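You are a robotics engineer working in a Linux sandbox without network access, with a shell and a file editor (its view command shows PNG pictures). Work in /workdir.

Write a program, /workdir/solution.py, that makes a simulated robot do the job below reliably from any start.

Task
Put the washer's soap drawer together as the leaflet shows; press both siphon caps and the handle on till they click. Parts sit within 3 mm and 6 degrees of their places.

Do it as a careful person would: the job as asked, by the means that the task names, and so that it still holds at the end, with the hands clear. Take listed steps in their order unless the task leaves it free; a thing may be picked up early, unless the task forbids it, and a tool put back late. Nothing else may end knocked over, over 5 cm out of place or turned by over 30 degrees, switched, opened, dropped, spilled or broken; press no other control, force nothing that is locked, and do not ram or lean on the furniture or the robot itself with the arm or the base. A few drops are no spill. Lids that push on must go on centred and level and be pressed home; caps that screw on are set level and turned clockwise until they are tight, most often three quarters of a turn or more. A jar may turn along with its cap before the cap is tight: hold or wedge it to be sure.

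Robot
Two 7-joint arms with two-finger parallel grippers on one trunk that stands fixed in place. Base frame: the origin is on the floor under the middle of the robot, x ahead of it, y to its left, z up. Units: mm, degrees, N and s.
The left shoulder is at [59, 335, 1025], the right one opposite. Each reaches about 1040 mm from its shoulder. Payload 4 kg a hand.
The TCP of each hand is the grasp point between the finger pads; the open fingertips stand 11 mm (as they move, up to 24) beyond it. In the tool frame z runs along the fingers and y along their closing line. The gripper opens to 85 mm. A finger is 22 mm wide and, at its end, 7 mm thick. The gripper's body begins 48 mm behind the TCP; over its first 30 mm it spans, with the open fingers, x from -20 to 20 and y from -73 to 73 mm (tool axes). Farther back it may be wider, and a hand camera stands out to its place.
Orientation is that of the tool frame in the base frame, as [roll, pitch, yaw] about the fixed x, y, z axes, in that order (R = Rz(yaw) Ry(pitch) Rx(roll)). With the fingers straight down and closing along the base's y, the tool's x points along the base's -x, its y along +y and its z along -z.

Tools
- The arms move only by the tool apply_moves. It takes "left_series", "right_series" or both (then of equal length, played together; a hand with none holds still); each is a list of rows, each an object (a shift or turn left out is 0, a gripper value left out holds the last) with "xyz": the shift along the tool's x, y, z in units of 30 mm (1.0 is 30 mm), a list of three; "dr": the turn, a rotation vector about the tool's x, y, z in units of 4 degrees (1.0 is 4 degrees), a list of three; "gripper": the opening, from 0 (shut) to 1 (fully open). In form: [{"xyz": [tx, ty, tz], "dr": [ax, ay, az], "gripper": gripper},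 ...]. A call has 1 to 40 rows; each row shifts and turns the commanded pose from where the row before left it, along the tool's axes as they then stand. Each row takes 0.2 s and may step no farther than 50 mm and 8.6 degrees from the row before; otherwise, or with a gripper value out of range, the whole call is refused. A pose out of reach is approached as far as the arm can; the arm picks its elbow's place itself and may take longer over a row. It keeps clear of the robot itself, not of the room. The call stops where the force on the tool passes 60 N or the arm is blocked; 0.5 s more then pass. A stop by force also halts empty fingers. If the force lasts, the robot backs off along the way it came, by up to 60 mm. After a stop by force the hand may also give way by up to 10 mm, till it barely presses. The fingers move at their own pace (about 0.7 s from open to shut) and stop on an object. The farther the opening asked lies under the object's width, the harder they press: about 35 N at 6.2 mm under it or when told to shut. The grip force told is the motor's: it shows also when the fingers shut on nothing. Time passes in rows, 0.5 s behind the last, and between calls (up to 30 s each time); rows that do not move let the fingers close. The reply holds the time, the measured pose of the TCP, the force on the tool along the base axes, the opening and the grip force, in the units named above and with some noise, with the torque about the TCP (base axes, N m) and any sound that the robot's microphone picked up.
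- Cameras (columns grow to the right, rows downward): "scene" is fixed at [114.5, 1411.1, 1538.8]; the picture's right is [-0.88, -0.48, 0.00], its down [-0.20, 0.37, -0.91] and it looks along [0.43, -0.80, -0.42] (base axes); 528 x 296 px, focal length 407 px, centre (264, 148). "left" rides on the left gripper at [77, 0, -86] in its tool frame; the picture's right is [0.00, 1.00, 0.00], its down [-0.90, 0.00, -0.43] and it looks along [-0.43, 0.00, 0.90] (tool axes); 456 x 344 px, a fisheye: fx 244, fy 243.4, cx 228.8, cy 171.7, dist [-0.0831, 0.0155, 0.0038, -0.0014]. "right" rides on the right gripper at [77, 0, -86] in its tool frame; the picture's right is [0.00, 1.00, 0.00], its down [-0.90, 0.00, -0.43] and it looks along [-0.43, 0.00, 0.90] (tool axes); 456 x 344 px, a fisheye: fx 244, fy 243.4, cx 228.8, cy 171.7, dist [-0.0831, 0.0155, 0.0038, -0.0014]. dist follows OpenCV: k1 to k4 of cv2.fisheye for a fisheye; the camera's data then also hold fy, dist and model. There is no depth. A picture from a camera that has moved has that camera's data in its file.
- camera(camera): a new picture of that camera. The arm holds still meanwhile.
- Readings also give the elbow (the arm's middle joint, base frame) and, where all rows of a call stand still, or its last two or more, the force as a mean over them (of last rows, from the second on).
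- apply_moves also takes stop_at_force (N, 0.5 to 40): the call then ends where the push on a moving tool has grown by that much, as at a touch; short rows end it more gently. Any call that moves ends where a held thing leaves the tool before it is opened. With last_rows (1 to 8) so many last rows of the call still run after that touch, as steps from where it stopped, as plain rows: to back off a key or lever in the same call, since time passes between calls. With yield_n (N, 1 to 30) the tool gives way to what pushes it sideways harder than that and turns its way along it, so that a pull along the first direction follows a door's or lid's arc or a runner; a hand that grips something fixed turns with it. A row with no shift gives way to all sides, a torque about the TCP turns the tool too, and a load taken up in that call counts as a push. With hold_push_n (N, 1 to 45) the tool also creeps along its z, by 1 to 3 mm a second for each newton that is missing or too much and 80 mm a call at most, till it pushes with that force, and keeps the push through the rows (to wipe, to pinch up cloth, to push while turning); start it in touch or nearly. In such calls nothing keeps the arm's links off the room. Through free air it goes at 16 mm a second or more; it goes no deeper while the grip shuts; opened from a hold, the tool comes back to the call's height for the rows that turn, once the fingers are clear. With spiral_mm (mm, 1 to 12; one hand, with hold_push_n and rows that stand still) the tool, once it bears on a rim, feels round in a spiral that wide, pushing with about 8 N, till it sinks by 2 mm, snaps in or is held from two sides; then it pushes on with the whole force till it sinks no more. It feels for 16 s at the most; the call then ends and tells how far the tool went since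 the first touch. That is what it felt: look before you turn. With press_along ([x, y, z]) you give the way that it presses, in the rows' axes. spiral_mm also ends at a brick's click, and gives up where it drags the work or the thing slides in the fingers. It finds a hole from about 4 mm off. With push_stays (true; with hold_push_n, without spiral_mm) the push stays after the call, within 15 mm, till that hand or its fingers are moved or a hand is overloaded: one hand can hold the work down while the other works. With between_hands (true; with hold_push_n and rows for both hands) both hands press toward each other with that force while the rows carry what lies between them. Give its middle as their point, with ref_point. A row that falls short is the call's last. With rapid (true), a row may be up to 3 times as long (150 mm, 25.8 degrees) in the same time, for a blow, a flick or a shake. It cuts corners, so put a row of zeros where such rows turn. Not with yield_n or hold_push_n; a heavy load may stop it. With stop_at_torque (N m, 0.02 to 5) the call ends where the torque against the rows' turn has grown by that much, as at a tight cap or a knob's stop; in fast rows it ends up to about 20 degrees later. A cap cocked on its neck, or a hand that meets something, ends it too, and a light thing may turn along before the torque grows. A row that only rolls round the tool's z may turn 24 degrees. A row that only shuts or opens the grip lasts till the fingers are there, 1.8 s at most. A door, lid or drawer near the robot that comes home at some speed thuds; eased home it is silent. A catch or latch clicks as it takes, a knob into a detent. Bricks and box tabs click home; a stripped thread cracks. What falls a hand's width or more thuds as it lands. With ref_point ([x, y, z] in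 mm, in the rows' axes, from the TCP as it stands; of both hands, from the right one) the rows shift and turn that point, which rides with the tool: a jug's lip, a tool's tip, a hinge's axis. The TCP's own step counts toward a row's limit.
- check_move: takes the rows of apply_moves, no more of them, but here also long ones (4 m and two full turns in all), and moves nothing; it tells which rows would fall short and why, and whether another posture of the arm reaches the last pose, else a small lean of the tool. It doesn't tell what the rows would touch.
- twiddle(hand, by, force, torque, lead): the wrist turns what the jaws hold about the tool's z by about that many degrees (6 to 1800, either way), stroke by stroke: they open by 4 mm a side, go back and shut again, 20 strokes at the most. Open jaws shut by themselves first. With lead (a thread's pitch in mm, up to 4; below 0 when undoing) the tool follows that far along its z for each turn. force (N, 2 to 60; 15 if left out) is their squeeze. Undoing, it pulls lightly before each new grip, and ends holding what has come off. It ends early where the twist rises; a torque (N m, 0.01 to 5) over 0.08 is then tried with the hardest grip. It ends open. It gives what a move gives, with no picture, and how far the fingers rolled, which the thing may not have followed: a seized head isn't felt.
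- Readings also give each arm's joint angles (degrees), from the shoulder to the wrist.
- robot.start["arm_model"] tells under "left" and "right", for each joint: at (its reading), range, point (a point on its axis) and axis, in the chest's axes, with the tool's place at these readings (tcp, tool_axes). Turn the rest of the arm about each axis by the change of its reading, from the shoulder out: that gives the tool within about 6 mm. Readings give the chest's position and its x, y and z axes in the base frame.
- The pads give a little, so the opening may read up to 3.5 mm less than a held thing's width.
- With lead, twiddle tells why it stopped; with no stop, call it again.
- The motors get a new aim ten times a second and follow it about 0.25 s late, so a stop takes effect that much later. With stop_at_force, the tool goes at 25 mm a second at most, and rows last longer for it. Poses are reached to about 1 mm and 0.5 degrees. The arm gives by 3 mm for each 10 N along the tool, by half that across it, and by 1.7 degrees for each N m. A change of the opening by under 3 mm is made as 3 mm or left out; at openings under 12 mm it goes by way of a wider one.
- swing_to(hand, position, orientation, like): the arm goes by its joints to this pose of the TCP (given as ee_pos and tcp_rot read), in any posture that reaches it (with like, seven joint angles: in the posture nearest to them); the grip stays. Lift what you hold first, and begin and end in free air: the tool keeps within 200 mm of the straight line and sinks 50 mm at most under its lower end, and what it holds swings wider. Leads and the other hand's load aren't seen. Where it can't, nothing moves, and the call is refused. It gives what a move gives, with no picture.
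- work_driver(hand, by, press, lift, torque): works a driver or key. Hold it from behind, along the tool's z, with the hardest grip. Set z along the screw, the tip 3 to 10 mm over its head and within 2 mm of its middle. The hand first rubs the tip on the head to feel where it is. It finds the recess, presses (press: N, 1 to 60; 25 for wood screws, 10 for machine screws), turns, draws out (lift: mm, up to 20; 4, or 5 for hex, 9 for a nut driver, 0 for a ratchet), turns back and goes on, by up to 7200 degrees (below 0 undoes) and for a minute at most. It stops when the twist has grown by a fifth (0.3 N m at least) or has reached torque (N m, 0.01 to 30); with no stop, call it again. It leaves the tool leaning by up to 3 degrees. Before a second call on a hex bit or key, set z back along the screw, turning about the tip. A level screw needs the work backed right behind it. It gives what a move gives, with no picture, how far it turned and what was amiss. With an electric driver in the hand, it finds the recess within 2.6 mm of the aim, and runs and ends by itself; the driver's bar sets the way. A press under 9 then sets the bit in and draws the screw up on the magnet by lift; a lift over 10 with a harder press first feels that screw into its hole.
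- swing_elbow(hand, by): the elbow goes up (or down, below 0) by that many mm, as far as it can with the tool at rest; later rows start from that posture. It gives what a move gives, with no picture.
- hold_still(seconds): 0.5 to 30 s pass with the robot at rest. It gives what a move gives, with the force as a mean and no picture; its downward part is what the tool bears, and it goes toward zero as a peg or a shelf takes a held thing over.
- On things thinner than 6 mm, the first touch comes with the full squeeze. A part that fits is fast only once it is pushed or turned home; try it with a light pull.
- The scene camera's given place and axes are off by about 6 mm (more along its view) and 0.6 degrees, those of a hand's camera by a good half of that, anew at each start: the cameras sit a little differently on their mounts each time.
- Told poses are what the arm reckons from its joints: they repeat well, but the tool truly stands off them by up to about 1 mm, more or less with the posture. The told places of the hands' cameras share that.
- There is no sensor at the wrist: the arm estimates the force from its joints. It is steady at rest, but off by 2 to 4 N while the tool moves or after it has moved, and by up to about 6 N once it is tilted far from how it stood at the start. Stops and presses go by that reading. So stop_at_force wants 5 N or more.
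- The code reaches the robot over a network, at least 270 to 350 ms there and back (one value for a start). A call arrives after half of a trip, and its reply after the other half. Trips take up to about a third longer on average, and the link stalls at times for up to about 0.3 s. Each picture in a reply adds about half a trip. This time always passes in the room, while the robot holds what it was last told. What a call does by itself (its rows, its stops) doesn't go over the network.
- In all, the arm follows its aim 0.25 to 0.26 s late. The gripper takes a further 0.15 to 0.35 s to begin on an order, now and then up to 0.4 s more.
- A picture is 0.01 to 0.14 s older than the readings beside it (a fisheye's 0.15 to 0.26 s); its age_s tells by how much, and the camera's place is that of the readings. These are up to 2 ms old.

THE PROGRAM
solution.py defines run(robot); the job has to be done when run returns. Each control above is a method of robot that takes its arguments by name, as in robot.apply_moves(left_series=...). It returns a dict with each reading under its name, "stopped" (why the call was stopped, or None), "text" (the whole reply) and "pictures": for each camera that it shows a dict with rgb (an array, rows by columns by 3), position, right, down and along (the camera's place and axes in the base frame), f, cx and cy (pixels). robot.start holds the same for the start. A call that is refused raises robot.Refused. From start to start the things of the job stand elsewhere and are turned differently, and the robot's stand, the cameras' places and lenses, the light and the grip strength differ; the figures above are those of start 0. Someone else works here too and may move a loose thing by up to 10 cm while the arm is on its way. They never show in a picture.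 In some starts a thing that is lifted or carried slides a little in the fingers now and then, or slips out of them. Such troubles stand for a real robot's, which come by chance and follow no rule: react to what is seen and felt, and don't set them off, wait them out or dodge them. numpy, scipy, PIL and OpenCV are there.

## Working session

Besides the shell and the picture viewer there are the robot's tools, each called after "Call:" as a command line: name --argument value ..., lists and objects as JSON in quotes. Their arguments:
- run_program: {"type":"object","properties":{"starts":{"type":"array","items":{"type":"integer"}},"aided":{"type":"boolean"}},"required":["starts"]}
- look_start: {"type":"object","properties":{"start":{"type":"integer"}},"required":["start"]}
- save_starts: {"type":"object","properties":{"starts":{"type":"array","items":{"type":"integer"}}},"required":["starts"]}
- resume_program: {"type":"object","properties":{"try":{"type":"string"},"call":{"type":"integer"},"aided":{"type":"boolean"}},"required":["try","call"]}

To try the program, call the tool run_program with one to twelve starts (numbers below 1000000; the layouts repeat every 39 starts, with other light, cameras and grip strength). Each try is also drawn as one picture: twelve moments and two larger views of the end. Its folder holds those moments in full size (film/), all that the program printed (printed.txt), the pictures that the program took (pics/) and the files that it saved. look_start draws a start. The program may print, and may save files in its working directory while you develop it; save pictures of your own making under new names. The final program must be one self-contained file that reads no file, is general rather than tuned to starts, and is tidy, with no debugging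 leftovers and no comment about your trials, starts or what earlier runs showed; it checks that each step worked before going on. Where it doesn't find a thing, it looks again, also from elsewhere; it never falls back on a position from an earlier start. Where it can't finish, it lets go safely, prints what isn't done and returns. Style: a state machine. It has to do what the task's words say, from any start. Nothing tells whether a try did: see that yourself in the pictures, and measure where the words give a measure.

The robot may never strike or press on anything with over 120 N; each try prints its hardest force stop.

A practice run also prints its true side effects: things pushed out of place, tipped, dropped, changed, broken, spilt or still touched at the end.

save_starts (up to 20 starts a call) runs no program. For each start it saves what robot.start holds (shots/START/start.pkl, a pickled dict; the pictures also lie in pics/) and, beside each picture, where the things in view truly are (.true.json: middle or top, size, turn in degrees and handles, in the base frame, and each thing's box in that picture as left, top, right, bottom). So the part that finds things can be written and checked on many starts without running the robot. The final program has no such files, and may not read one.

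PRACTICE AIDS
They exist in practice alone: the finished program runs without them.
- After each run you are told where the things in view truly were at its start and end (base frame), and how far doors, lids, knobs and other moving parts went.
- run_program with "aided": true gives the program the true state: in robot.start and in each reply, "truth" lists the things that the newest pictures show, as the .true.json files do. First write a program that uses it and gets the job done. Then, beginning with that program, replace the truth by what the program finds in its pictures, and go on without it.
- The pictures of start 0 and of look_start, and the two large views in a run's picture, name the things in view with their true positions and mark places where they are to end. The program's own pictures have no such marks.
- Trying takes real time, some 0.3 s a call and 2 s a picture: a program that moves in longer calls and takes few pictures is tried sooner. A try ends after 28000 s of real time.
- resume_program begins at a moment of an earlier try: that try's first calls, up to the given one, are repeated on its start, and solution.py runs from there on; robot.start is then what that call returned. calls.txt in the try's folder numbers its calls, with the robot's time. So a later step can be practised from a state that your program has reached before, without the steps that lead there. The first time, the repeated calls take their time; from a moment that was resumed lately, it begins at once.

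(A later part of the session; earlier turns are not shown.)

```bash
cd /workdir; ls; ls dev src; wc -l src/* solution.py; cat src/70_plans.py
```

```text
dev
pics
runs
shots
solution.py
src
src_v1
start0
tmp
tools_view.py
dev:
base.py
build.py
cal.pkl
cal4.pkl
dims.py
dl
drop.py
e.py
e1.py
e2.py
e3.py
ed.py
f1.py
fitlib.py
fk.py
kit.pkl
lg
mounts.pkl
offline.py
ortho.py
pv.pkl
resume.py
sheet.py
sl
sol.py
t1.py
t_30.py
t_bite.py
t_board.py
t_cache.py
t_cal.py
t_caps.py
t_cases.py
t_col.py
t_conf.py
t_cover.py
t_crop.py
t_d1.py
t_drop.py
t_find.py
t_g.py
t_handle.py
t_lay.py
t_leaf.py
t_map.py
t_marg.py
t_merit.py
t_pads.py
t_pads2.py
t_pads3.py
t_pads4.py
t_pads5.py
t_pads6.py
t_pads7.py
t_plan.py
t_post.py
t_rand.py
t_route.py
t_s.py
t_sh.py
t_sh2.py
t_sh3.py
t_shell.py
t_shove.py
t_sieve.py
t_syn.py
t_why.py
t_why2.py
t_why3.py
trace.py
vis.py
x_caps.py
x_collect.py
x_drag.py
x_drop.py
x_h1.py
x_h2.py
x_jit.py
x_miss.py
x_prof.py
x_skew.py
x_stop.py
x_t.py
x_under.py

src:
10_head.py
20_shapes.py
30_vision.py
40_arm.py
50_parts.py
60_bench.py
70_plans.py
80_job.py
   102 src/10_head.py
   266 src/20_shapes.py
   305 src/30_vision.py
   196 src/40_arm.py
   361 src/50_parts.py
   523 src/60_bench.py
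   245 src/70_plans.py
   348 src/80_job.py
  2346 solution.py
  4692 total
# ------------------------------------------------------------------ choosing a grip

Plan = namedtuple("Plan", "arm grip gap place final onward", defaults=[None])
FINGER_GAP, APPROACH, STAND_OFF = 5.0, 40.0, 55.0
PUSHING_GAP, PUSHING_LEANS = 4.0, [(X, 0)] + list(itertools.product((X, Y), (-15, 15, -30, 30)))
ANY_WAY_UP = nudge(np.hstack([np.zeros((4000, 3)), Rotation.random(4000, random_state=3).as_rotvec(degrees=True)]))


def open_hand(grip, gap):
    return hand_shape(round(min(grip.width + 2 * gap, FULL_OPENING)))


def finger_room(bench, part, place, grip, gap):
    """The room that the hand has round a part that stands at a place; 0 if it touches the ground."""
    hull, tool = open_hand(grip, gap).hull, place @ grip.hold
    points = carry(tool, hull)
    if abs(tool[2, 1]) > 0.85 or clearance(points, [bench.board, bench.table], 1.0) < 0.8:
        return 0.0
    points = np.vstack([points] + [carry(above(tool, height), hull[::2]) for height in (APPROACH / 2, APPROACH)])
    return clearance(points, bench.obstacles(part, bench.board, bench.table), 8.0)


def ease(arm, tools, stations=(np.eye(4), shift(z=60)), steepest=62):
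    """What it costs to work at these tool poses; it is infinite where the arm cannot."""
    slack = np.min([arm.slack(station @ tools) for station in stations], axis=0)
    tilt = np.degrees(np.arccos(np.clip(-tools[..., 2, 2], -1, 1)))
    cost = 0.6 * np.maximum(22 - slack, 0) + (tilt / 15) ** 2 + 0.02 * arm.trespass(tools)
    return np.where((slack > 0) & (tilt < steepest), cost, np.inf)


class Planner:
    """Finds the shortest way for a part from where it lies to its place."""

    def __init__(self, bench, part):
        self.bench, self.part = bench, part
        self.least_room = max(1.2 - 0.3 * bench.unrest, 0.3)

    def loose_grips(self):
        """The loose grips that get enough of a bite on the part.  The less that is, the more they cost,
        and most of all for a round part near an edge of the table, over which it could roll."""
        part, peril = self.part, np.clip((80 - self.bench.inland(self.part.middle)) / 40, 0, 1)
        enough, rate = (6, 4 + 25 * peril) if part.shape.round else (4, 3)
        bites = [(grip, part.bite(grip)) for grip in part.loose_grips()]
        return [grip._replace(cost=grip.cost + rate * max(enough - bite, 0)) for grip, bite in bites if bite > 1.6]

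    def room_here(self, grip):
        """The room that the hand has for a grip on the part, and the gap to leave on either side."""
        if grip.width and clearance(carry(grip.hold, open_hand(grip, FINGER_GAP / 2).hull), [Body(self.part.shape, np.eye(4))], 1) < 0.5:
            return 0.0, 0.0
        room = finger_room(self.bench, self.part, self.part.pose, grip, FINGER_GAP)
        if room > FINGER_GAP / 2:
            return room, FINGER_GAP
        return min(finger_room(self.bench, self.part, self.part.pose, grip, FINGER_GAP / 2), FINGER_GAP / 2), FINGER_GAP / 2

    def costs_here(self, arm, grips):
        whims = self.bench.random.uniform(0, 5 * self.bench.unrest, len(grips))
        return ease(arm, self.part.pose @ np.array([grip.hold for grip in grips])) + [grip.cost for grip in grips] + whims

    def pairings(self, grips, places, extras, final):
        """Plans that take the part to one of the places in one grip, the cheapest first."""
        room_here = lru_cache(None)(lambda g: self.room_here(grips[g]))
        room_there = lru_cache(None)(
            lambda p, g: finger_room(self.bench, self.part, places[p], grips[g], 0 if final else FINGER_GAP))

        def cramped(arm, p, g):
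            if room_here(g)[0] > self.least_room and room_there(p, g) > (0.5 if final else 1.2):
                return 4 * (16 - room_here(g)[0] - room_there(p, g))
            return None

        choices, stations = [], self.part.stations() if final else (np.eye(4), shift(z=60))
        for arm in self.bench.arms:
            costs = self.costs_here(arm, grips)
            for g in np.flatnonzero(np.isfinite(costs)):
                totals = costs[g] + extras + ease(arm, places @ grips[g].hold, stations)
                choices += [(totals[p], arm, p, g) for p in np.flatnonzero(np.isfinite(totals))]
        for arm, p, g in cheapest_first(choices, cramped, 1000):
            yield Plan(arm, grips[g], room_here(g)[1], places[p], final)

    def direct(self):
        places = self.part.place @ np.array(self.part.twins)
        return next(self.pairings(self.part.grips(), places, np.zeros(len(places)), True), None)

    def free_spots(self):
        """The best patches in each half of the board to put the part on, and what they cost: they
        are empty, near at hand and, for a part that can roll, well away from the table's edges."""
        bench, part = self.bench, self.part
        points = bench.patch(0, 0, 8, BOARD.high[0] - 40, BOARD.high[1] - 40, 25)
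        bodies = bench.things(part, bench.board, bench.table) + [Body(PANEL, bench.shell.pose @ shift(0, 155))]
        room = np.min([body.shape.distance(carry(inverse(body.pose), points)) for body in bodies], axis=0)
        costs = np.where(room > 22, 0.4 * np.maximum(60 - room, 0) - 0.02 * room, np.inf)
        if part.shape.round:
            costs += 0.6 * np.maximum(95 - bench.inland(points), 0) + 0.02 * np.linalg.norm(points - part.middle, axis=1)
        for side in (-1, 1) * 4:
            half = np.where(side * (points[:, 1] - bench.board.pose[1, 3]) > 0, costs, np.inf)
            best = half.argmin()
            if np.isfinite(half[best]):
                yield points[best], half[best]
            costs[np.linalg.norm(points - points[best], axis=1) < 45] = np.inf

    def shifts(self):
        """Plans that put the part down on a free patch of the board."""
        bench, part, choices = self.bench, self.part, []
        others = bench.things(part, bench.board, bench.table)
        for (spot, price), yaw, (rest, cost) in itertools.product(self.free_spots(), range(0, 360, 30), part.set_downs()):
            place = pose(spot) @ turn(Z, yaw) @ rest @ pose(-part.shape.middle)
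            place[2, 3] += bench.board.pose[2, 3] - carry(place, part.shape.hull)[:, 2].min()
            if clearance(carry(place, part.shape.hull), others) > 10:
                choices.append((place, cost + price))
        return self.pairings(self.loose_grips(), *map(np.array, zip(*choices)), False) if choices else iter(())

    def by_stops(self, stops):
        """The first move of a way with so many stops on the board."""
        part, start, tried = self.part, self.part.pose, set()
        if not stops:
            return self.direct() or (self.hand_over() if part.passes else None)
        for plan in self.shifts():
            if plan.place.tobytes() not in tried:
                tried.add(plan.place.tobytes())
                part.pose = plan.place
                onward = part.topples() or any(self.by_stops(fewer) for fewer in range(stops))
                part.pose = start
                if onward:
                    return plan
                if len(tried) > 4 * stops ** 3:
                    break
        return None

    def meeting(self, giver, first, taker, second):
        """Where in the air both hands can hold the part with these grips, or None."""
        bench, part, giving = self.bench, self.part, Body(open_hand(first, FINGER_GAP), first.hold)
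        taking = open_hand(second, FINGER_GAP).hull
        if any(clearance(carry(second.hold @ shift(z=-back), taking), [giving], 31) < room
               for back, room in ((0, 5), (20, 5), (STAND_OFF, 20))):
            return None
        choices = []
        for (spot, price), height in itertools.product(itertools.islice(self.free_spots(), 4), (90, 140)):
            places = pose(spot + height * Z) @ ANY_WAY_UP @ pose(-part.shape.middle)
            tools = [places @ first.hold, places @ second.hold]
            spread = giver.side * (giver.joints(tools[0])[0] - taker.joints(tools[1])[0])[:, 1]
            costs = (ease(giver, tools[0], steepest=95) + ease(taker, tools[1], steepest=95)
                     + 0.25 * price + 0.1 * (height - spread) + np.where(spread > 220, 0, np.inf))
            choices += [(costs[k], places[k]) for k in np.argsort(costs)[:12] if np.isfinite(costs[k])]
        points = np.vstack([part.shape.hull, carry(first.hold, giving.shape.hull), carry(second.hold, taking)])[::3]
        clear = (place for _, place in sorted(choices, key=lambda choice: choice[0])
                 if clearance(carry(place, points), bench.obstacles(part), 30) > 25)
        return next(clear, None)

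    def hand_over(self):
        """A plan that picks the part up anyhow and passes it to the other hand."""
        bench, part, grips = self.bench, self.part, self.loose_grips()
        endings = sorted(((ease(arm, part.place @ twin @ grip.hold, part.stations()) + grip.cost,
                           Plan(arm, grip, FINGER_GAP, part.place @ twin, True))
                          for arm, twin, grip in itertools.product(bench.arms, part.twins, part.grips())),
                         key=lambda ending: ending[0])
        endings = [plan for cost, plan in endings[:60]
                   if np.isfinite(cost) and finger_room(bench, part, plan.place, plan.grip, 0) > 1.2]
        choices = [(cost, arm, grip) for arm in bench.arms
                   for cost, grip in zip(self.costs_here(arm, grips), grips) if np.isfinite(cost)]

        def cramped(arm, grip):
            room = self.room_here(grip)[0]
            return 3 * (8 - room) if room > self.least_room else None

        for giver, grip in cheapest_first(choices, cramped, 24):
            for ending in [plan for plan in endings if plan.arm is not giver][:16]:
                place = self.meeting(giver, grip, ending.arm, ending.grip)
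                if place is not None:
                    return Plan(giver, grip, self.room_here(grip)[1], place, False, ending)
        return None

    def best(self):
        return self.by_stops(0) or self.by_stops(1) or self.by_stops(2)

    def openness(self, places):
        """How far the part's middle would be from other things and from the edges of the board.
        A round part may roll off sideways instead, and must stay well inside the table's edges either way."""
        bench, part, middles = self.bench, self.part, (places @ np.r_[self.part.shape.middle, 1])[:, :3]
        rooms = [body.shape.distance(carry(inverse(body.pose), middles)) + (body is bench.racks) * 45
                 for body in bench.things(part, bench.board, bench.table)]
        inside = (BOARD.high[:2] - np.abs(carry(inverse(bench.board.pose), middles)[:, :2])).min(1)
        rooms.append(1.5 * inside + (10 if part.shape.round else 35))
        if part.shape.round:
            across = unit(np.cross(Z, part.pose[:3, 2]))
            rolled = part.middle + np.outer((middles - part.middle) @ across, 1.3 * across)
            rooms += [bench.inland(middles) - 45, bench.inland(rolled) - 20]
        return np.minimum(np.min(rooms, axis=0), 95)

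    def pushers(self, way, length, ground):
        """Poses of the shut fingers just behind the part, from which they can push it along the ground."""
        part, hull, across = self.part, hand_shape(0).hull, np.cross(Z, way)
        points = carry(part.pose, part.shape.hull)
        points = points[np.abs((points - part.middle) @ across) < 9]
        rear = part.middle + way * ((points - part.middle) @ way).min()
        level = ground.level(rear + np.arange(-20, length, 3)[:, None] * way + np.array([-12, 0, 12])[:, None, None] * across) + 1.2
        points = points[points[:, 2] > level + 1.5]
        for (axis, lean), yaw in itertools.product(PUSHING_LEANS if len(points) else (), range(0, 360, 90)):
            tool = frame_of(part.middle, -Z, across) @ turn(axis, lean) @ turn(Z, yaw)
            tool[2, 3] += level - carry(tool, hull)[:, 2].min()
            fingers = carry(tool, hull)
            fingers = fingers[fingers[:, 2] < points[:, 2].max() + 2]
            tool[:3, 3] += way * ((points @ way).min() - (fingers @ way).max() - PUSHING_GAP) + across * (
                (part.middle - fingers.mean(0)) @ across)
            yield Grip(inverse(part.pose) @ tool, 0, 0.3 * abs(lean))

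    def push_to(self, place, ground):
        """A plan that pushes the part straight to a place, or None."""
        bench, part, way = self.bench, self.part, (place - self.part.pose)[:3, 3]
        grips = list(self.pushers(unit(way), np.linalg.norm(way), ground))
        choices = [(cost, arm, grip) for arm in (bench.arms if grips else ())
                   for cost, grip in zip(self.costs_here(arm, grips), grips) if np.isfinite(cost)]

        def cramped(arm, grip):
            start = part.pose @ grip.hold
            way_in = np.vstack([carry(above(start, height), hand_shape(0).hull) for height in (0, 12, 25, APPROACH)])
            room = min(finger_room(bench, part, part.pose, grip, 0), clearance(way_in, [part]))
            for step in blend(part.pose, place, 15):
                room = min(room, finger_room(bench, part, step, grip, 0)) if room > self.least_room else room
            return 5 * (PUSHING_GAP - room) if room > self.least_room and arm.slack([place @ grip.hold])[0] > 0 else None

        return next((Plan(arm, grip, 0, place, False) for arm, grip in cheapest_first(choices, cramped, 30)), None)

    def shove(self):
        """A plan that pushes the part with the shut fingers to where it is easier to take, or None."""
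        bench, part, grips, ends = self.bench, self.part, self.loose_grips(), []
        ground, lengths = bench.ground(part), np.arange(5, 120, 5)
        for way in map(heading, range(0, 360, 15)):
            places = np.array([pose(way * length) @ part.pose for length in lengths])
            free = np.flatnonzero(np.cumprod(ground.lifts(part.shape, places)[0] < 1.5) * (lengths >= 20))
            costs = 0.15 * lengths - self.openness(places)
            ends += [(costs[k], places[k]) for k in np.union1d(free[::3], free[-1:])]

        def awkward(place):
            tools = place @ np.array([grip.hold for grip in grips])
            costs = np.min([ease(arm, tools) for arm in bench.arms], axis=0) + [grip.cost for grip in grips]
            handiest = (grips[g] for g in np.argsort(costs)[:40] if np.isfinite(costs[g]))
            roomy = (grip for grip in handiest if finger_room(bench, part, place, grip, FINGER_GAP / 2) > 1.5)
            return 50 - 10 * len(list(itertools.islice(roomy, 5)))

        return next(filter(None, (self.push_to(place, ground) for place, in cheapest_first(ends, awkward, 200))), None)

    def prod(self):
        """A plan to push the part home with the shut fingers."""
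        return next(self.pairings(self.part.prods(), self.part.pose[None], np.zeros(1), False), None)
```

```bash
cd /workdir; cat dev/build.py; cat dev/x_caps.py; cat dev/trace.py; cat dev/t_30.py; cat dev/lg
```

```text
import glob,sys
def source(): return ''.join(open(f).read() for f in sorted(glob.glob('/workdir/src/*.py')))
if __name__=='__main__':
    s=source().rstrip()+'\n'
    open('/workdir/dev/sol.py','w').write(s)
    for f in sys.argv[1:]: s+='\n\n'+open(f).read()
    open('/workdir/solution.py','w').write(s)


# ---- practice only: stop after the caps
_choose = Job.choose_part
def choose_part(job):
    return job.finish if not isinstance(job.due, Cap) else _choose(job)
Job.choose_part = choose_part


# ---- debug tracing (development only)
import pickle, time, os, sys
np.set_printoptions(suppress=True, linewidth=200, precision=2)
_LOG = open('log.txt', 'w'); _REC = []; _JOB = [None]
def log(*a): print(*a, file=_LOG, flush=True)
def _r(x, n=1): return np.round(np.asarray(x, float), n).tolist()
def _wrap(cls, name, after=None, before=None):
    f = getattr(cls, name)
    def g(self, *a, **k):
        c = before(self, *a, **k) if before else None
        r = f(self, *a, **k)
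        if after: after(self, r, c, *a, **k)
        return r
    g.__name__ = name; setattr(cls, name, g)
def _snapshot(b):
    return dict(shell=b.shell.pose, leaflet=b.leaflet.pose, board=b.board.pose, parts=[(p.pose, p.fitted) for p in b.parts], mounts=[a.mount for a in b.arms], white=[a.white for a in b.arms],
                loads=[(b.parts.index(a.load), a.hold) if a.load else None for a in b.arms])
import io, base64
_STATES = []; _CALLS = [0]
def _objects(job):
    b = job.bench
    return [job, b, *b.arms, b.board, b.table, b.racks, b.shell, b.leaflet, b.surrounds, *b.parts]
def _freeze(job):
    objs = _objects(job)
    class P(pickle.Pickler):
        def persistent_id(self, o):
            for i, x in enumerate(objs):
                if o is x: return ('obj', i)
            if isinstance(o, tuple) and hasattr(o, '_fields'): return ('nt', type(o).__name__, tuple(o))
            if isinstance(o, View): return ('none',)
    f = io.BytesIO()
    P(f).dump([{k: v for k, v in vars(o).items() if k not in ('robot', 'readings', 'shape', 'views', 'goal', 'rack', 'base', 'name', 'colour', 'parts', 'arms')} for o in objs])
    return f.getvalue()
def _thaw(job, data):
    objs = _objects(job)
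    class U(pickle.Unpickler):
        def persistent_load(self, t):
            return objs[t[1]] if t[0] == 'obj' else globals()[t[1]](*t[2]) if t[0] == 'nt' else None
    for o, d in zip(objs, U(io.BytesIO(data)).load()): vars(o).update(d)
class _Counted:
    def __init__(self, robot): self._r = robot
    def __getattr__(self, k):
        f = getattr(self._r, k)
        if k in ('start', 'Refused'): return f
        def g(*a, **kw):
            _CALLS[0] += 1
            return f(*a, **kw)
        return g
def _state(name):
    def before(job, *a, **k):
        _JOB[0] = job
        _STATES.append((_CALLS[0], name, _freeze(job)))
        log(f"== {name} [{job.part.name if job.part else ''}] t={job.bench.readings['time_s']:.0f} cpu={time.process_time():.0f} views={len(_REC)} call={_CALLS[0]}")
    return before
for _n, _f in list(vars(Job).items()):
    if callable(_f) and _n not in ('__init__', 'run', 'height', 'close_on', 'carry_on', 'come_behind') and not _n.startswith('_'): _wrap(Job, _n, before=_state(_n))
def _view(b, v, c, reply, arm):
    v.index = len(_REC)
    _REC.append(dict(pic=reply['pictures'][arm.name], arm=arm.name, readings={k: x for k, x in reply.items() if k not in ('pictures', 'arm_model')}, snap=_snapshot(b)))
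_wrap(Bench, 'view', _view)
def _truth(b, p):
    T = [t for t in b.readings.get('truth') or [] if p.name in t['name']]
    return _r(min([p.middle - t['centre'] for t in T], key=np.linalg.norm)) if T and p.pose is not None else ''
def _rel(b, p): return _r(carry(inverse(b.board.pose), p.middle)) if p.pose is not None else None
_MER = []
_wrap(Search, 'refine', lambda b, r, c, *a: _MER.append(round(float(r), 2)))
def _spot(s, r, c):
    b, p, views = s.bench, s.part, [e.view for e in s.evidence]
    log('  spot', p.name, r, _rel(b, p), _r(p.down, 2) if r else '', _MER[-8:], _truth(b, p), [v.index for v in views][:4]); _MER.clear()
_wrap(Search, 'spot', _spot, lambda *a: _MER.clear()); _wrap(Search, 'confirm', _spot, lambda *a: _MER.clear())
def _gauge(b, r, c, p, views, slack):
    log('  gauge', p.name, round(float(r), 2), 'moved', _r(offset(c[0], p.pose)), 'to place', _r(offset(p.place, p.pose)), 'shell', _r(offset(c[1], b.shell.pose)), _truth(b, p), [v.index for v in views])
_wrap(Bench, 'gauge', _gauge, lambda b, p, v, s: (next((a.tool @ inverse(a.hold) for a in b.arms if a.load is p), p.pose), b.shell.pose))
_wrap(Cap, 'bore', lambda p, r, c, v, o: log('  bore', v.index, round(float(r), 2)))
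def _plan(job, r, c):
    pl = job.plan; t = job.part.pose @ pl.grip.hold; u = pl.place @ pl.grip.hold
    log('  plan', pl.arm.name, 'final' if pl.final else 'pass' if pl.onward else 'shift', 'w', pl.grip.width, 'tilts', _r([angle(t[:3, 2], -Z), angle(u[:3, 2], -Z)], 0), 'slack', _r(pl.arm.slack([t, u]), 0),
        'room', _r([finger_room(job.bench, job.part, job.part.pose, pl.grip, pl.gap), finger_room(job.bench, job.part, pl.place, pl.grip, 0)]), 'to', _r(carry(inverse(job.bench.board.pose), pl.place[:3, 3]), 0))
_wrap(Job, 'choose_grip', _plan)
_wrap(Job, 'reach', lambda job, r, c: (log('  reach', _MER, _r(offset(c, job.part.pose)), _truth(job.bench, job.part)), _MER.clear()), lambda job: (_MER.clear(), job.part.pose)[1])
_NC = [0]
def _call(arm, r, c, rows, **o):
    t = arm.readings['text']; _NC[0] += 1
    extra = ' | '.join(l for l in t.split('\n') if l and not any(l.startswith(k) for k in ('time_s', 'left_', 'right_', 'chest', 'left joints', 'right joints', 'head pan')))
    if o or r or extra or (len(rows) <= 3 and (arm.load or rows[0].get('gripper') == 0)):
        h = _r(offset(arm.load.place, arm.load.pose)) if arm.load and apart(arm.load.place, arm.load.pose)[0] < 80 else ''
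        log('   call', arm.name[0], len(rows), o or '', 'F', _r(arm.reading('force'), 0), 'open', arm.opening, float(arm.reading('grasp_force')), h, r or extra[:200])
_wrap(Arm, 'call', _call)
def _follow(arm, r, c, poses, *a, **k):
    d = apart(arm.tool, poses[-1])
    if (d[0] > 4 or d[1] > 2) and sys._getframe(2).f_code.co_name not in ('press', 'push'):
        log('   short', arm.name, _r(d), 'goal', _r(poses[-1][:3, 3], 0), _r(poses[-1][:3, 2], 2), 'model', _r([x for i, x in enumerate(arm.posture(poses[-1])) if i != 4], 0), 'q', _r(arm.reading('joint angles'), 0), 'elbow', _r(arm.reading('elbow'), 0))
_wrap(Arm, 'follow', _follow)
_print = print
def print(*a, **k):
    _print(*a, **k)
    if 'file' not in k: log('!!', *a)
_run = run
def run(robot):
    robot = _Counted(robot)
    try:
        if 'RESUME' in globals():
            _CALLS[0] = RESUME[0]; job = Job(robot); _thaw(job, base64.b64decode(RESUME[2])); job.bench.unrest = job.moves = 0
            globals().get('TWEAK', lambda job: None)(job)
            job.find_board = getattr(job, RESUME[1]); job.run()
        else: _run(robot)
    except Exception:
        import traceback; log(traceback.format_exc()); raise
    finally: pickle.dump(_REC, open('views.pkl', 'wb')); pickle.dump(_STATES, open('states.pkl', 'wb'))
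def _bears(s, r, c):
    p, views = s.part, [e.view for e in s.evidence]
    if len(views) > 1: log('  bears', p.name, r, _r(support(views, p, s.bench.things(p)), 2), _r(np.ravel(coverage(s.evidence, p.shape, p.pose[None])), 2))
_wrap(Search, 'bears_out', _bears)
from t_syn import *
from t_why3 import why
b,V=replay('053_start30',13); p=b.parts[1]; b.parts[0].pose=b.parts[0].place
b2,_=replay('050_start30',25); p.pose=b2.parts[1].pose; p.pose=shift(z=b.board.pose[2,3]+1-p.middle[2])@p.pose
if __name__=='__main__':
    P=Planner(b,p); pl=P.shove(); print('shove',pl and (pl.arm.name,(pl.place-p.pose)[:3,3].round(),(p.pose@pl.grip.hold)[:3,2].round(2),finger_room(b,p,p.pose,pl.grip,0)))
    rows=[]
    for skew,roll,lean,h in itertools.product(range(-75,91,15),(0,-8,8,-16,16),range(-50,51,10),(19,26,33,12,5)):
        if abs(skew)<60 and h!=19: continue
        c=carry(turn(Y,skew),Z); R=turn(np.cross(c,Y),roll); w=np.abs(c)@(22,0,38)
        for g in pinches((0,0,h),carry(R,c),carry(R,Y),w,8.5-abs(roll)*(w/2+10)/57,(lean,)):
            t=p.pose@g.hold
            for a in b.arms:
                if np.isfinite(ease(a,t[None])[0]):
                    r=P.room_here(g)[0]
                    if r>0.5: rows.append((round(r,1),a.name[0],round(float(a.slack([t])[0])),skew,roll,lean,h,round(p.bite(g),1),t[:3,2].round(2).tolist()))
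    print(len(rows))
    for r in sorted(rows,reverse=True)[:40]: print(*r)
#!/bin/bash
# lg RUN_START [pattern to start from] [width] : compact log
f=$(ls -d /workdir/runs/*$1)/log.txt
sed -n "/${2:-== find}/,\$p" $f | sed 's/head pan, tilt: \[[^]]*\]\( | \)\?//; s/\.0\([],]\)/\1/g; s/the force on the tool changed by as much as was asked.*/FORCE/; s/{.stop_at_force.: \([0-9]*\)}/s\1/' | grep -v "^== \(choose_part\|size_up\|done\|let_go\|recover\|choose_grip\|take\|set_down\|release\)" | grep -v "^   call . [0-9]* s\(10\|20\|7\) F.*[0-9]  *$" | grep -v "^   call . [0-9]*  F.*[0-9]  *$" | cut -c1-${3:-200}
```

```bash
cd /workdir; cat src/80_job.py
```

```text
# ------------------------------------------------------------------ the job

CLOSE_LOOK, ROUND_ABOUT = 175.0, (180, 70, -70)
MOST_SETBACKS, MOST_MOVES = 10, 14


class Job:
    """The state machine: each state is a method that returns the next one."""

    def __init__(self, robot):
        self.bench = Bench(robot)
        self.part = self.plan = self.arm = None
        self.views, self.surveyed = [], False
        self.moves = self.misses = self.fumbles = 0

    def run(self):
        state = self.find_board
        while state:
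            try:
                state = state()
            except (Trouble, self.bench.robot.Refused) as trouble:
                print(f"{state.__name__}: {trouble}")
                self.bench.unrest += 1
                state = self.recover if self.bench.unrest < MOST_SETBACKS + 6 else None
        missing = [part.name for part in self.bench.parts if not part.fitted]
        print("Not done: " + ", ".join(missing) if missing else "The drawer is put together.")

    @property
    def due(self):
        """The part that comes next in the leaflet."""
        return next((part for part in self.bench.parts if not part.fitted), None)

    @property
    def worn_out(self):
        return self.bench.unrest >= MOST_SETBACKS or self.moves > MOST_MOVES

    # ---- finding the kit

    def find_board(self):
        bench = self.bench
        for arm in bench.arms if bench.unrest else ():
            arm.move([shift(0, 30 * arm.side, 20) @ arm.aim @ turn(Z, 15)])
        self.views += [bench.look(arm) for arm in bench.arms]
        board = find_board(self.views)
        if board is None:
            raise Trouble("the board is not in sight")
        bench.lay_out(board)
        bench.shell.pose, bench.leaflet.pose = board @ SHELL_STANDS, board @ shift(y=-40) @ LEAFLET_STANDS
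        return self.survey

    def survey(self):
        bench, views = self.bench, self.bench.tour()
        bench.find_kit(self.views + views)
        bench.find_leaflet(views)
        self.views, self.surveyed = views, True
        for part in bench.parts:
            part.pose = None if part.rack is None else bench.board.pose @ part.rack
        return self.take_stock

    def search(self):
        self.views = self.bench.tour()
        self.bench.follow_shell(self.views)
        return self.take_stock

    def take_stock(self):
        """Finds the loose parts; the big ones, and those whose place is known, go first."""
        loose = [part for part in self.bench.parts if not part.fitted]
        for part in sorted(loose, key=lambda part: (isinstance(part, Handle) or part.pose is None, -len(part.shape.hull))):
            Search(self.bench, part, self.views).spot()
        if self.due.pose is None:
            raise Trouble(f"the {self.due.name} is nowhere to be seen")
        return self.choose_part

    # ---- taking a part

    def choose_part(self):
        """The part that is due, or one that lies in its way."""
        if self.worn_out or self.due is None:
            return self.finish
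        if self.due.pose is None:
            return self.search
        self.part = self.bench.blocker(self.due) or self.due
        self.moves += 1
        return self.find

    def find(self):
        bench, part = self.bench, self.part
        self.views = [bench.look_at(part.marks(), wishes, CLOSE_LOOK, subject=part) for wishes in part.sides()]
        for other in bench.loose(part) if bench.unrest else ():
            if np.linalg.norm(other.middle - part.middle) < 90:
                Search(bench, other, self.views).confirm()
        return self.size_up if Search(bench, part, self.views).confirm() else self.look_round

    def look_round(self):
        """Looks from three more sides round the spot where the part should have been."""
        bench, part, spot = self.bench, self.part, self.part.middle
        points = spot + np.array(list(itertools.product((-35, 0, 35), (-35, 0, 35), (0,))))
        self.views += [bench.look_at(points, [heading(azimuth, 60)], 205, subject=part) for azimuth in ROUND_ABOUT]
        found = Search(bench, part, self.views).spot()
        return self.size_up if found and np.linalg.norm(part.middle - spot) < 50 else self.choose_part

    def size_up(self):
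        """Decides what the part needs; one that has clicked on is not pulled at."""
        bench, part = self.bench, self.part
        if part is not self.due and part is not bench.blocker(self.due):
            return self.choose_part
        if isinstance(part, Cap) and not part.orient(self.views, bench.things(part)):
            ends = [part.pose[:3, 2] * side + 0.8 * Z for side in (-1, 1)]
            self.views += [bench.look_at(part.marks(), [end], CLOSE_LOOK, subject=part) for end in ends if end[2] > 0]
            if not part.orient(self.views, bench.things(part)) and part.down[2] < -0.8:
                raise Trouble("it is not plain which end of the cap is open")
        if part.miss()[0] < 30:
            bench.follow_shell(self.views)
            if part.clicked and not part.engaged():
                return self.search
        if part.engaged() and not (part.clicked and part.in_place()):
            return self.press_home
        return self.done if part.in_place() else self.choose_grip

    def choose_grip(self):
        planner = Planner(self.bench, self.part)
        self.plan = planner.best() if self.part is self.due else next(planner.shifts(), None)
        if self.plan is None or self.misses > 1:
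            self.plan, self.misses = planner.shove() or self.plan, 0
        if self.plan is None:
            raise Trouble(f"there is no way to take the {self.part.name}")
        self.fumbles = 0
        return self.reach if self.plan.grip.width else self.shove

    def shove(self):
        """Pushes a part that the fingers cannot get round out into the open."""
        part, arm = self.part, self.plan.arm
        self.come_behind(self.plan)
        way = unit(self.plan.place[:3, 3] - part.pose[:3, 3])
        arm.follow([pose(PUSHING_GAP * way) @ self.plan.place @ self.plan.grip.hold], step=4, stop_at_force=12)
        part.pose = pose(-PUSHING_GAP * way) @ arm.tool @ inverse(self.plan.grip.hold)
        arm.follow([pose(-PUSHING_GAP * way) @ arm.tool], step=4)
        self.bench.let_go(arm, 0, above(arm.aim, APPROACH))
        return self.choose_part

    def come_behind(self, plan):
        """Brings the shut fingers down behind the part."""
        arm, ready = plan.arm, self.part.pose @ plan.grip.hold
        arm.set_fingers(0)
        self.bench.travel(arm, above(ready, APPROACH))
        arm.trim(above(ready, APPROACH - 15))
        arm.way_back = above(ready, APPROACH)
        if arm.follow([ready], step=5, stop_at_force=10) and apart(arm.tool, ready)[0] > 3:
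            raise Trouble(f"the fingers met something on the way to the {self.part.name}")

    def reach(self):
        """Brings the open fingers over the part and makes sure that it is still there."""
        bench, part, arm, grip = self.bench, self.part, self.plan.arm, self.plan.grip
        arm.open_round(grip.width, self.plan.gap)
        bench.travel(arm, above(part.pose @ grip.hold, APPROACH))
        view, before = bench.look(arm), part.pose
        if not Search(bench, part, [view]).bears_out():
            raise Trouble(f"the {part.name} is not where it was")
        Search(bench, part, self.views + [view]).refine(before)
        return self.take

    def take(self):
        bench, part, arm, grip = self.bench, self.part, self.plan.arm, self.plan.grip
        grasp = part.pose @ grip.hold
        arm.trim(above(grasp, APPROACH - 15))
        self.misses += 1
        self.close_on(grasp, above(grasp, APPROACH))
        self.misses = 0
        others = bench.obstacles(part)
        height = next((height for height in (25, 45, 70) if bench.room(arm, above(grasp, height), others) > 4), 90)
        if arm.follow([above(grasp, height)], step=5, stop_at_force=min(11 + 2 * bench.unrest, 20)):
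            arm.follow([grasp], step=3, stop_at_force=10)
            bench.let_go(arm, 2, above(grasp, APPROACH))
            raise Trouble(f"the {part.name} does not come free")
        return self.carry_on

    def close_on(self, grasp, way_back):
        part, plan, arm = self.part, self.plan, self.plan.arm
        arm.way_back = way_back
        if arm.follow([grasp], step=5, stop_at_force=10):
            raise Trouble(f"the fingers met something on the way to the {part.name}")
        arm.grasp(part, plan.grip)
        twin = inverse(part.place) @ plan.place if plan.final else np.eye(4)
        arm.load, arm.hold, arm.way_back, self.arm = part, twin @ plan.grip.hold, None, arm

    def carry_on(self):
        return self.aim if self.plan.final else self.pass_on if self.plan.onward else self.set_down

    def set_down(self):
        bench, arm = self.bench, self.arm
        down = self.plan.place @ arm.hold
        bench.travel(arm, shift(z=25) @ down)
        arm.trim(shift(z=12) @ down)
        arm.follow([shift(z=-0.5) @ down], step=2, stop_at_force=7)
        bench.let_go(arm, FINGER_GAP, above(arm.aim, APPROACH))
        return self.choose_part

    def pass_on(self):
        """Holds the part out to the other hand, which takes it as it is needed."""
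        bench, part, giver, onward = self.bench, self.part, self.arm, self.plan.onward
        taker, hold, plan = onward.arm, onward.grip.hold, self.plan
        bench.travel(giver, plan.place @ giver.hold)
        taker.open_round(onward.grip.width, onward.gap)
        bench.travel(taker, part.pose @ hold @ shift(z=-STAND_OFF))
        bench.gauge_load(giver, [bench.look(arm) for arm in bench.arms])
        way_back = part.pose @ hold @ shift(z=-STAND_OFF)
        taker.trim(part.pose @ hold @ shift(z=-30))
        self.plan = onward
        try:
            self.close_on(part.pose @ hold, way_back)
        except Trouble:
            self.plan = plan
            raise
        bench.let_go(giver, FINGER_GAP, giver.aim @ shift(z=-STAND_OFF))
        return self.aim

    # ---- putting it in

    def aim(self):
        """Holds the part just before its place and measures how it sits in the fingers."""
        bench, part, arm = self.bench, self.part, self.arm
        bench.travel(arm, part.place @ shift(z=6) @ part.entry_path()[0] @ arm.hold)
        marks = np.vstack([part.marks(25), carry(part.place @ part.entry_path()[-1] @ inverse(part.pose), part.marks(8))])
        views = [bench.look_at(marks, wishes, CLOSE_LOOK, subject=part) for wishes in part.sides_for_aiming()]
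        views.append(bench.look(arm))
        bench.follow_shell(views)
        bench.gauge_load(arm, views)
        return self.fit

    def height(self):
        """How far the held part still has to go."""
        return offset(self.part.place, self.part.pose)[2]

    def fit(self):
        part, arm, steps = self.part, self.arm, self.part.entry_path()
        path, clicks = [part.place @ step @ part.guided(arm.hold) for step in steps + [shift(z=-0.5)]], arm.clicks
        arm.trim(path[0])
        stopped = arm.follow(path[1:-1], step=1.5, turn_step=1.5, stop_at_force=12)
        if not stopped and self.height() < steps[-1][2, 3] + 2.5:
            arm.follow(path[-1:], step=3, stop_at_force=14)
        if isinstance(part, Cap) and self.height() > steps[-1][2, 3] + 1:
            arm.push(-Z, 12, self.height() - steps[-1][2, 3] + 2)
        if part.clicks and self.height() > steps[-1][2, 3] + 1:
            arm.feel_round(-part.place[:3, 2])
        part.clicked = part.clicks and arm.clicks > clicks
        if not part.clicked and self.height() > (steps[-1][2, 3] + 1 if part.clicks else 2.8):
            return self.back_out
        return self.press if part.clicks and not part.clicked else self.release

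    def press(self):
        """A part that has not clicked is only let go if it will stay where it is."""
        part, spare = self.part, 3.5 + max(self.bench.shell_shift[1], 0)
        part.clicked = self.arm.push(-part.place[:3, 2], part.hardest_push, self.height() + spare)
        return self.release if part.clicked or part.down[2] < -0.9 else self.back_out

    def back_out(self):
        part, arm = self.part, self.arm
        arm.follow([pose(part.place[:3, 2] * (part.entry_path()[0][2, 3] - self.height())) @ arm.tool], step=4)
        raise Trouble(f"the {part.name} does not go in")

    def release(self):
        """Lets go; a part that went in past its place has pushed the shell along."""
        bench, part, arm, clicks = self.bench, self.part, self.arm, self.arm.clicks
        bench.put_shell(pose(min(self.height() + 1, 0) * part.place[:3, 2] * (1, 1, 0)) @ bench.shell.pose, bench.shell.pose, part)
        room = finger_room(bench, part, part.place, self.plan.grip._replace(hold=arm.hold), 0)
        bench.let_go(arm, np.clip(room - 1, part.least_gap, FINGER_GAP), pose(5 * part.place[:3, 2]) @ above(arm.aim, APPROACH))
        part.clicked = part.clicked and arm.clicks >= clicks
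        return self.check

    def press_home(self):
        """Pushes a part that has not clicked with the shut fingers."""
        bench, part = self.bench, self.part
        plan = Planner(bench, part).prod()
        if plan is None:
            raise Trouble(f"there is no way to push the {part.name}")
        self.come_behind(plan)
        ready = plan.arm.aim
        plan.arm.push(-part.place[:3, 2], part.hardest_push, 20)
        part.clicked = True
        plan.arm.follow([ready], step=5)
        bench.let_go(plan.arm, 0, plan.arm.way_back)
        return self.check

    def check(self):
        self.views = [self.bench.look(arm) for arm in self.bench.arms]
        return self.done if self.bench.shows_in_place(self.part, self.views) else self.recheck

    def recheck(self):
        """Looks at the part's place from three more sides before the part counts as astray."""
        bench, part = self.bench, self.part
        part.pose = part.place
        self.views += [bench.look_at(part.marks(), [heading(azimuth, 50)], CLOSE_LOOK, subject=part) for azimuth in ROUND_ABOUT]
        if not bench.shows_in_place(part, self.views):
            raise Trouble(f"the {part.name} is not seen in its place")
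        return self.done

    def done(self):
        """A part that is in its place is done with, unless it has yet to click."""
        if self.part.clicks and not self.part.clicked:
            return self.press_home
        self.part.fitted = True
        self.bench.unrest = self.moves = 0
        return self.choose_part

    # ---- setbacks and the end

    def recover(self):
        """Frees the hands; a part that is still held is tried again a few times before it is laid aside."""
        bench, self.arm = self.bench, None
        if not self.surveyed:
            return None if self.worn_out else self.find_board if bench.board.pose is None else self.survey
        for arm in bench.arms:
            if arm.load and arm.holding():
                self.arm = arm
            else:
                if arm.load:
                    arm.load.pose = bench.ground(arm.load).settle(arm.load.shape, [arm.load.pose])[0]
                bench.let_go(arm, 2, arm.way_back)
        if self.arm is None:
            return self.choose_part
        self.fumbles += 1
        if bench.unrest > MOST_SETBACKS + 2:
            return self.lower
        return self.lay_aside if self.worn_out or self.fumbles > 4 else self.carry_on

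    def lay_aside(self):
        part, arm = self.part, self.arm
        places = [pose(spot - part.middle) @ part.pose for spot, _ in Planner(self.bench, part).free_spots()] + [part.pose]
        places = self.bench.ground(part).settle(part.shape, places)
        costs = ease(arm, places[:-1] @ arm.hold, steepest=100)
        self.plan = self.plan._replace(place=places[np.argmin(np.r_[costs, 1e6])], final=False, onward=None)
        return self.set_down

    def lower(self):
        """The last resort for a part that can be carried nowhere: straight down till it rests."""
        bench, part, arm = self.bench, self.part, self.arm
        rest = bench.ground(part).settle(part.shape, [part.pose])[0]
        arm.follow([shift(z=-0.5) @ rest @ arm.hold], step=5, stop_at_force=7)
        bench.let_go(arm, FINGER_GAP, above(arm.aim, APPROACH))
        return self.finish

    def finish(self):
        for arm in self.bench.arms:
            self.bench.park(arm)


def run(robot):
    Job(robot).run()
```

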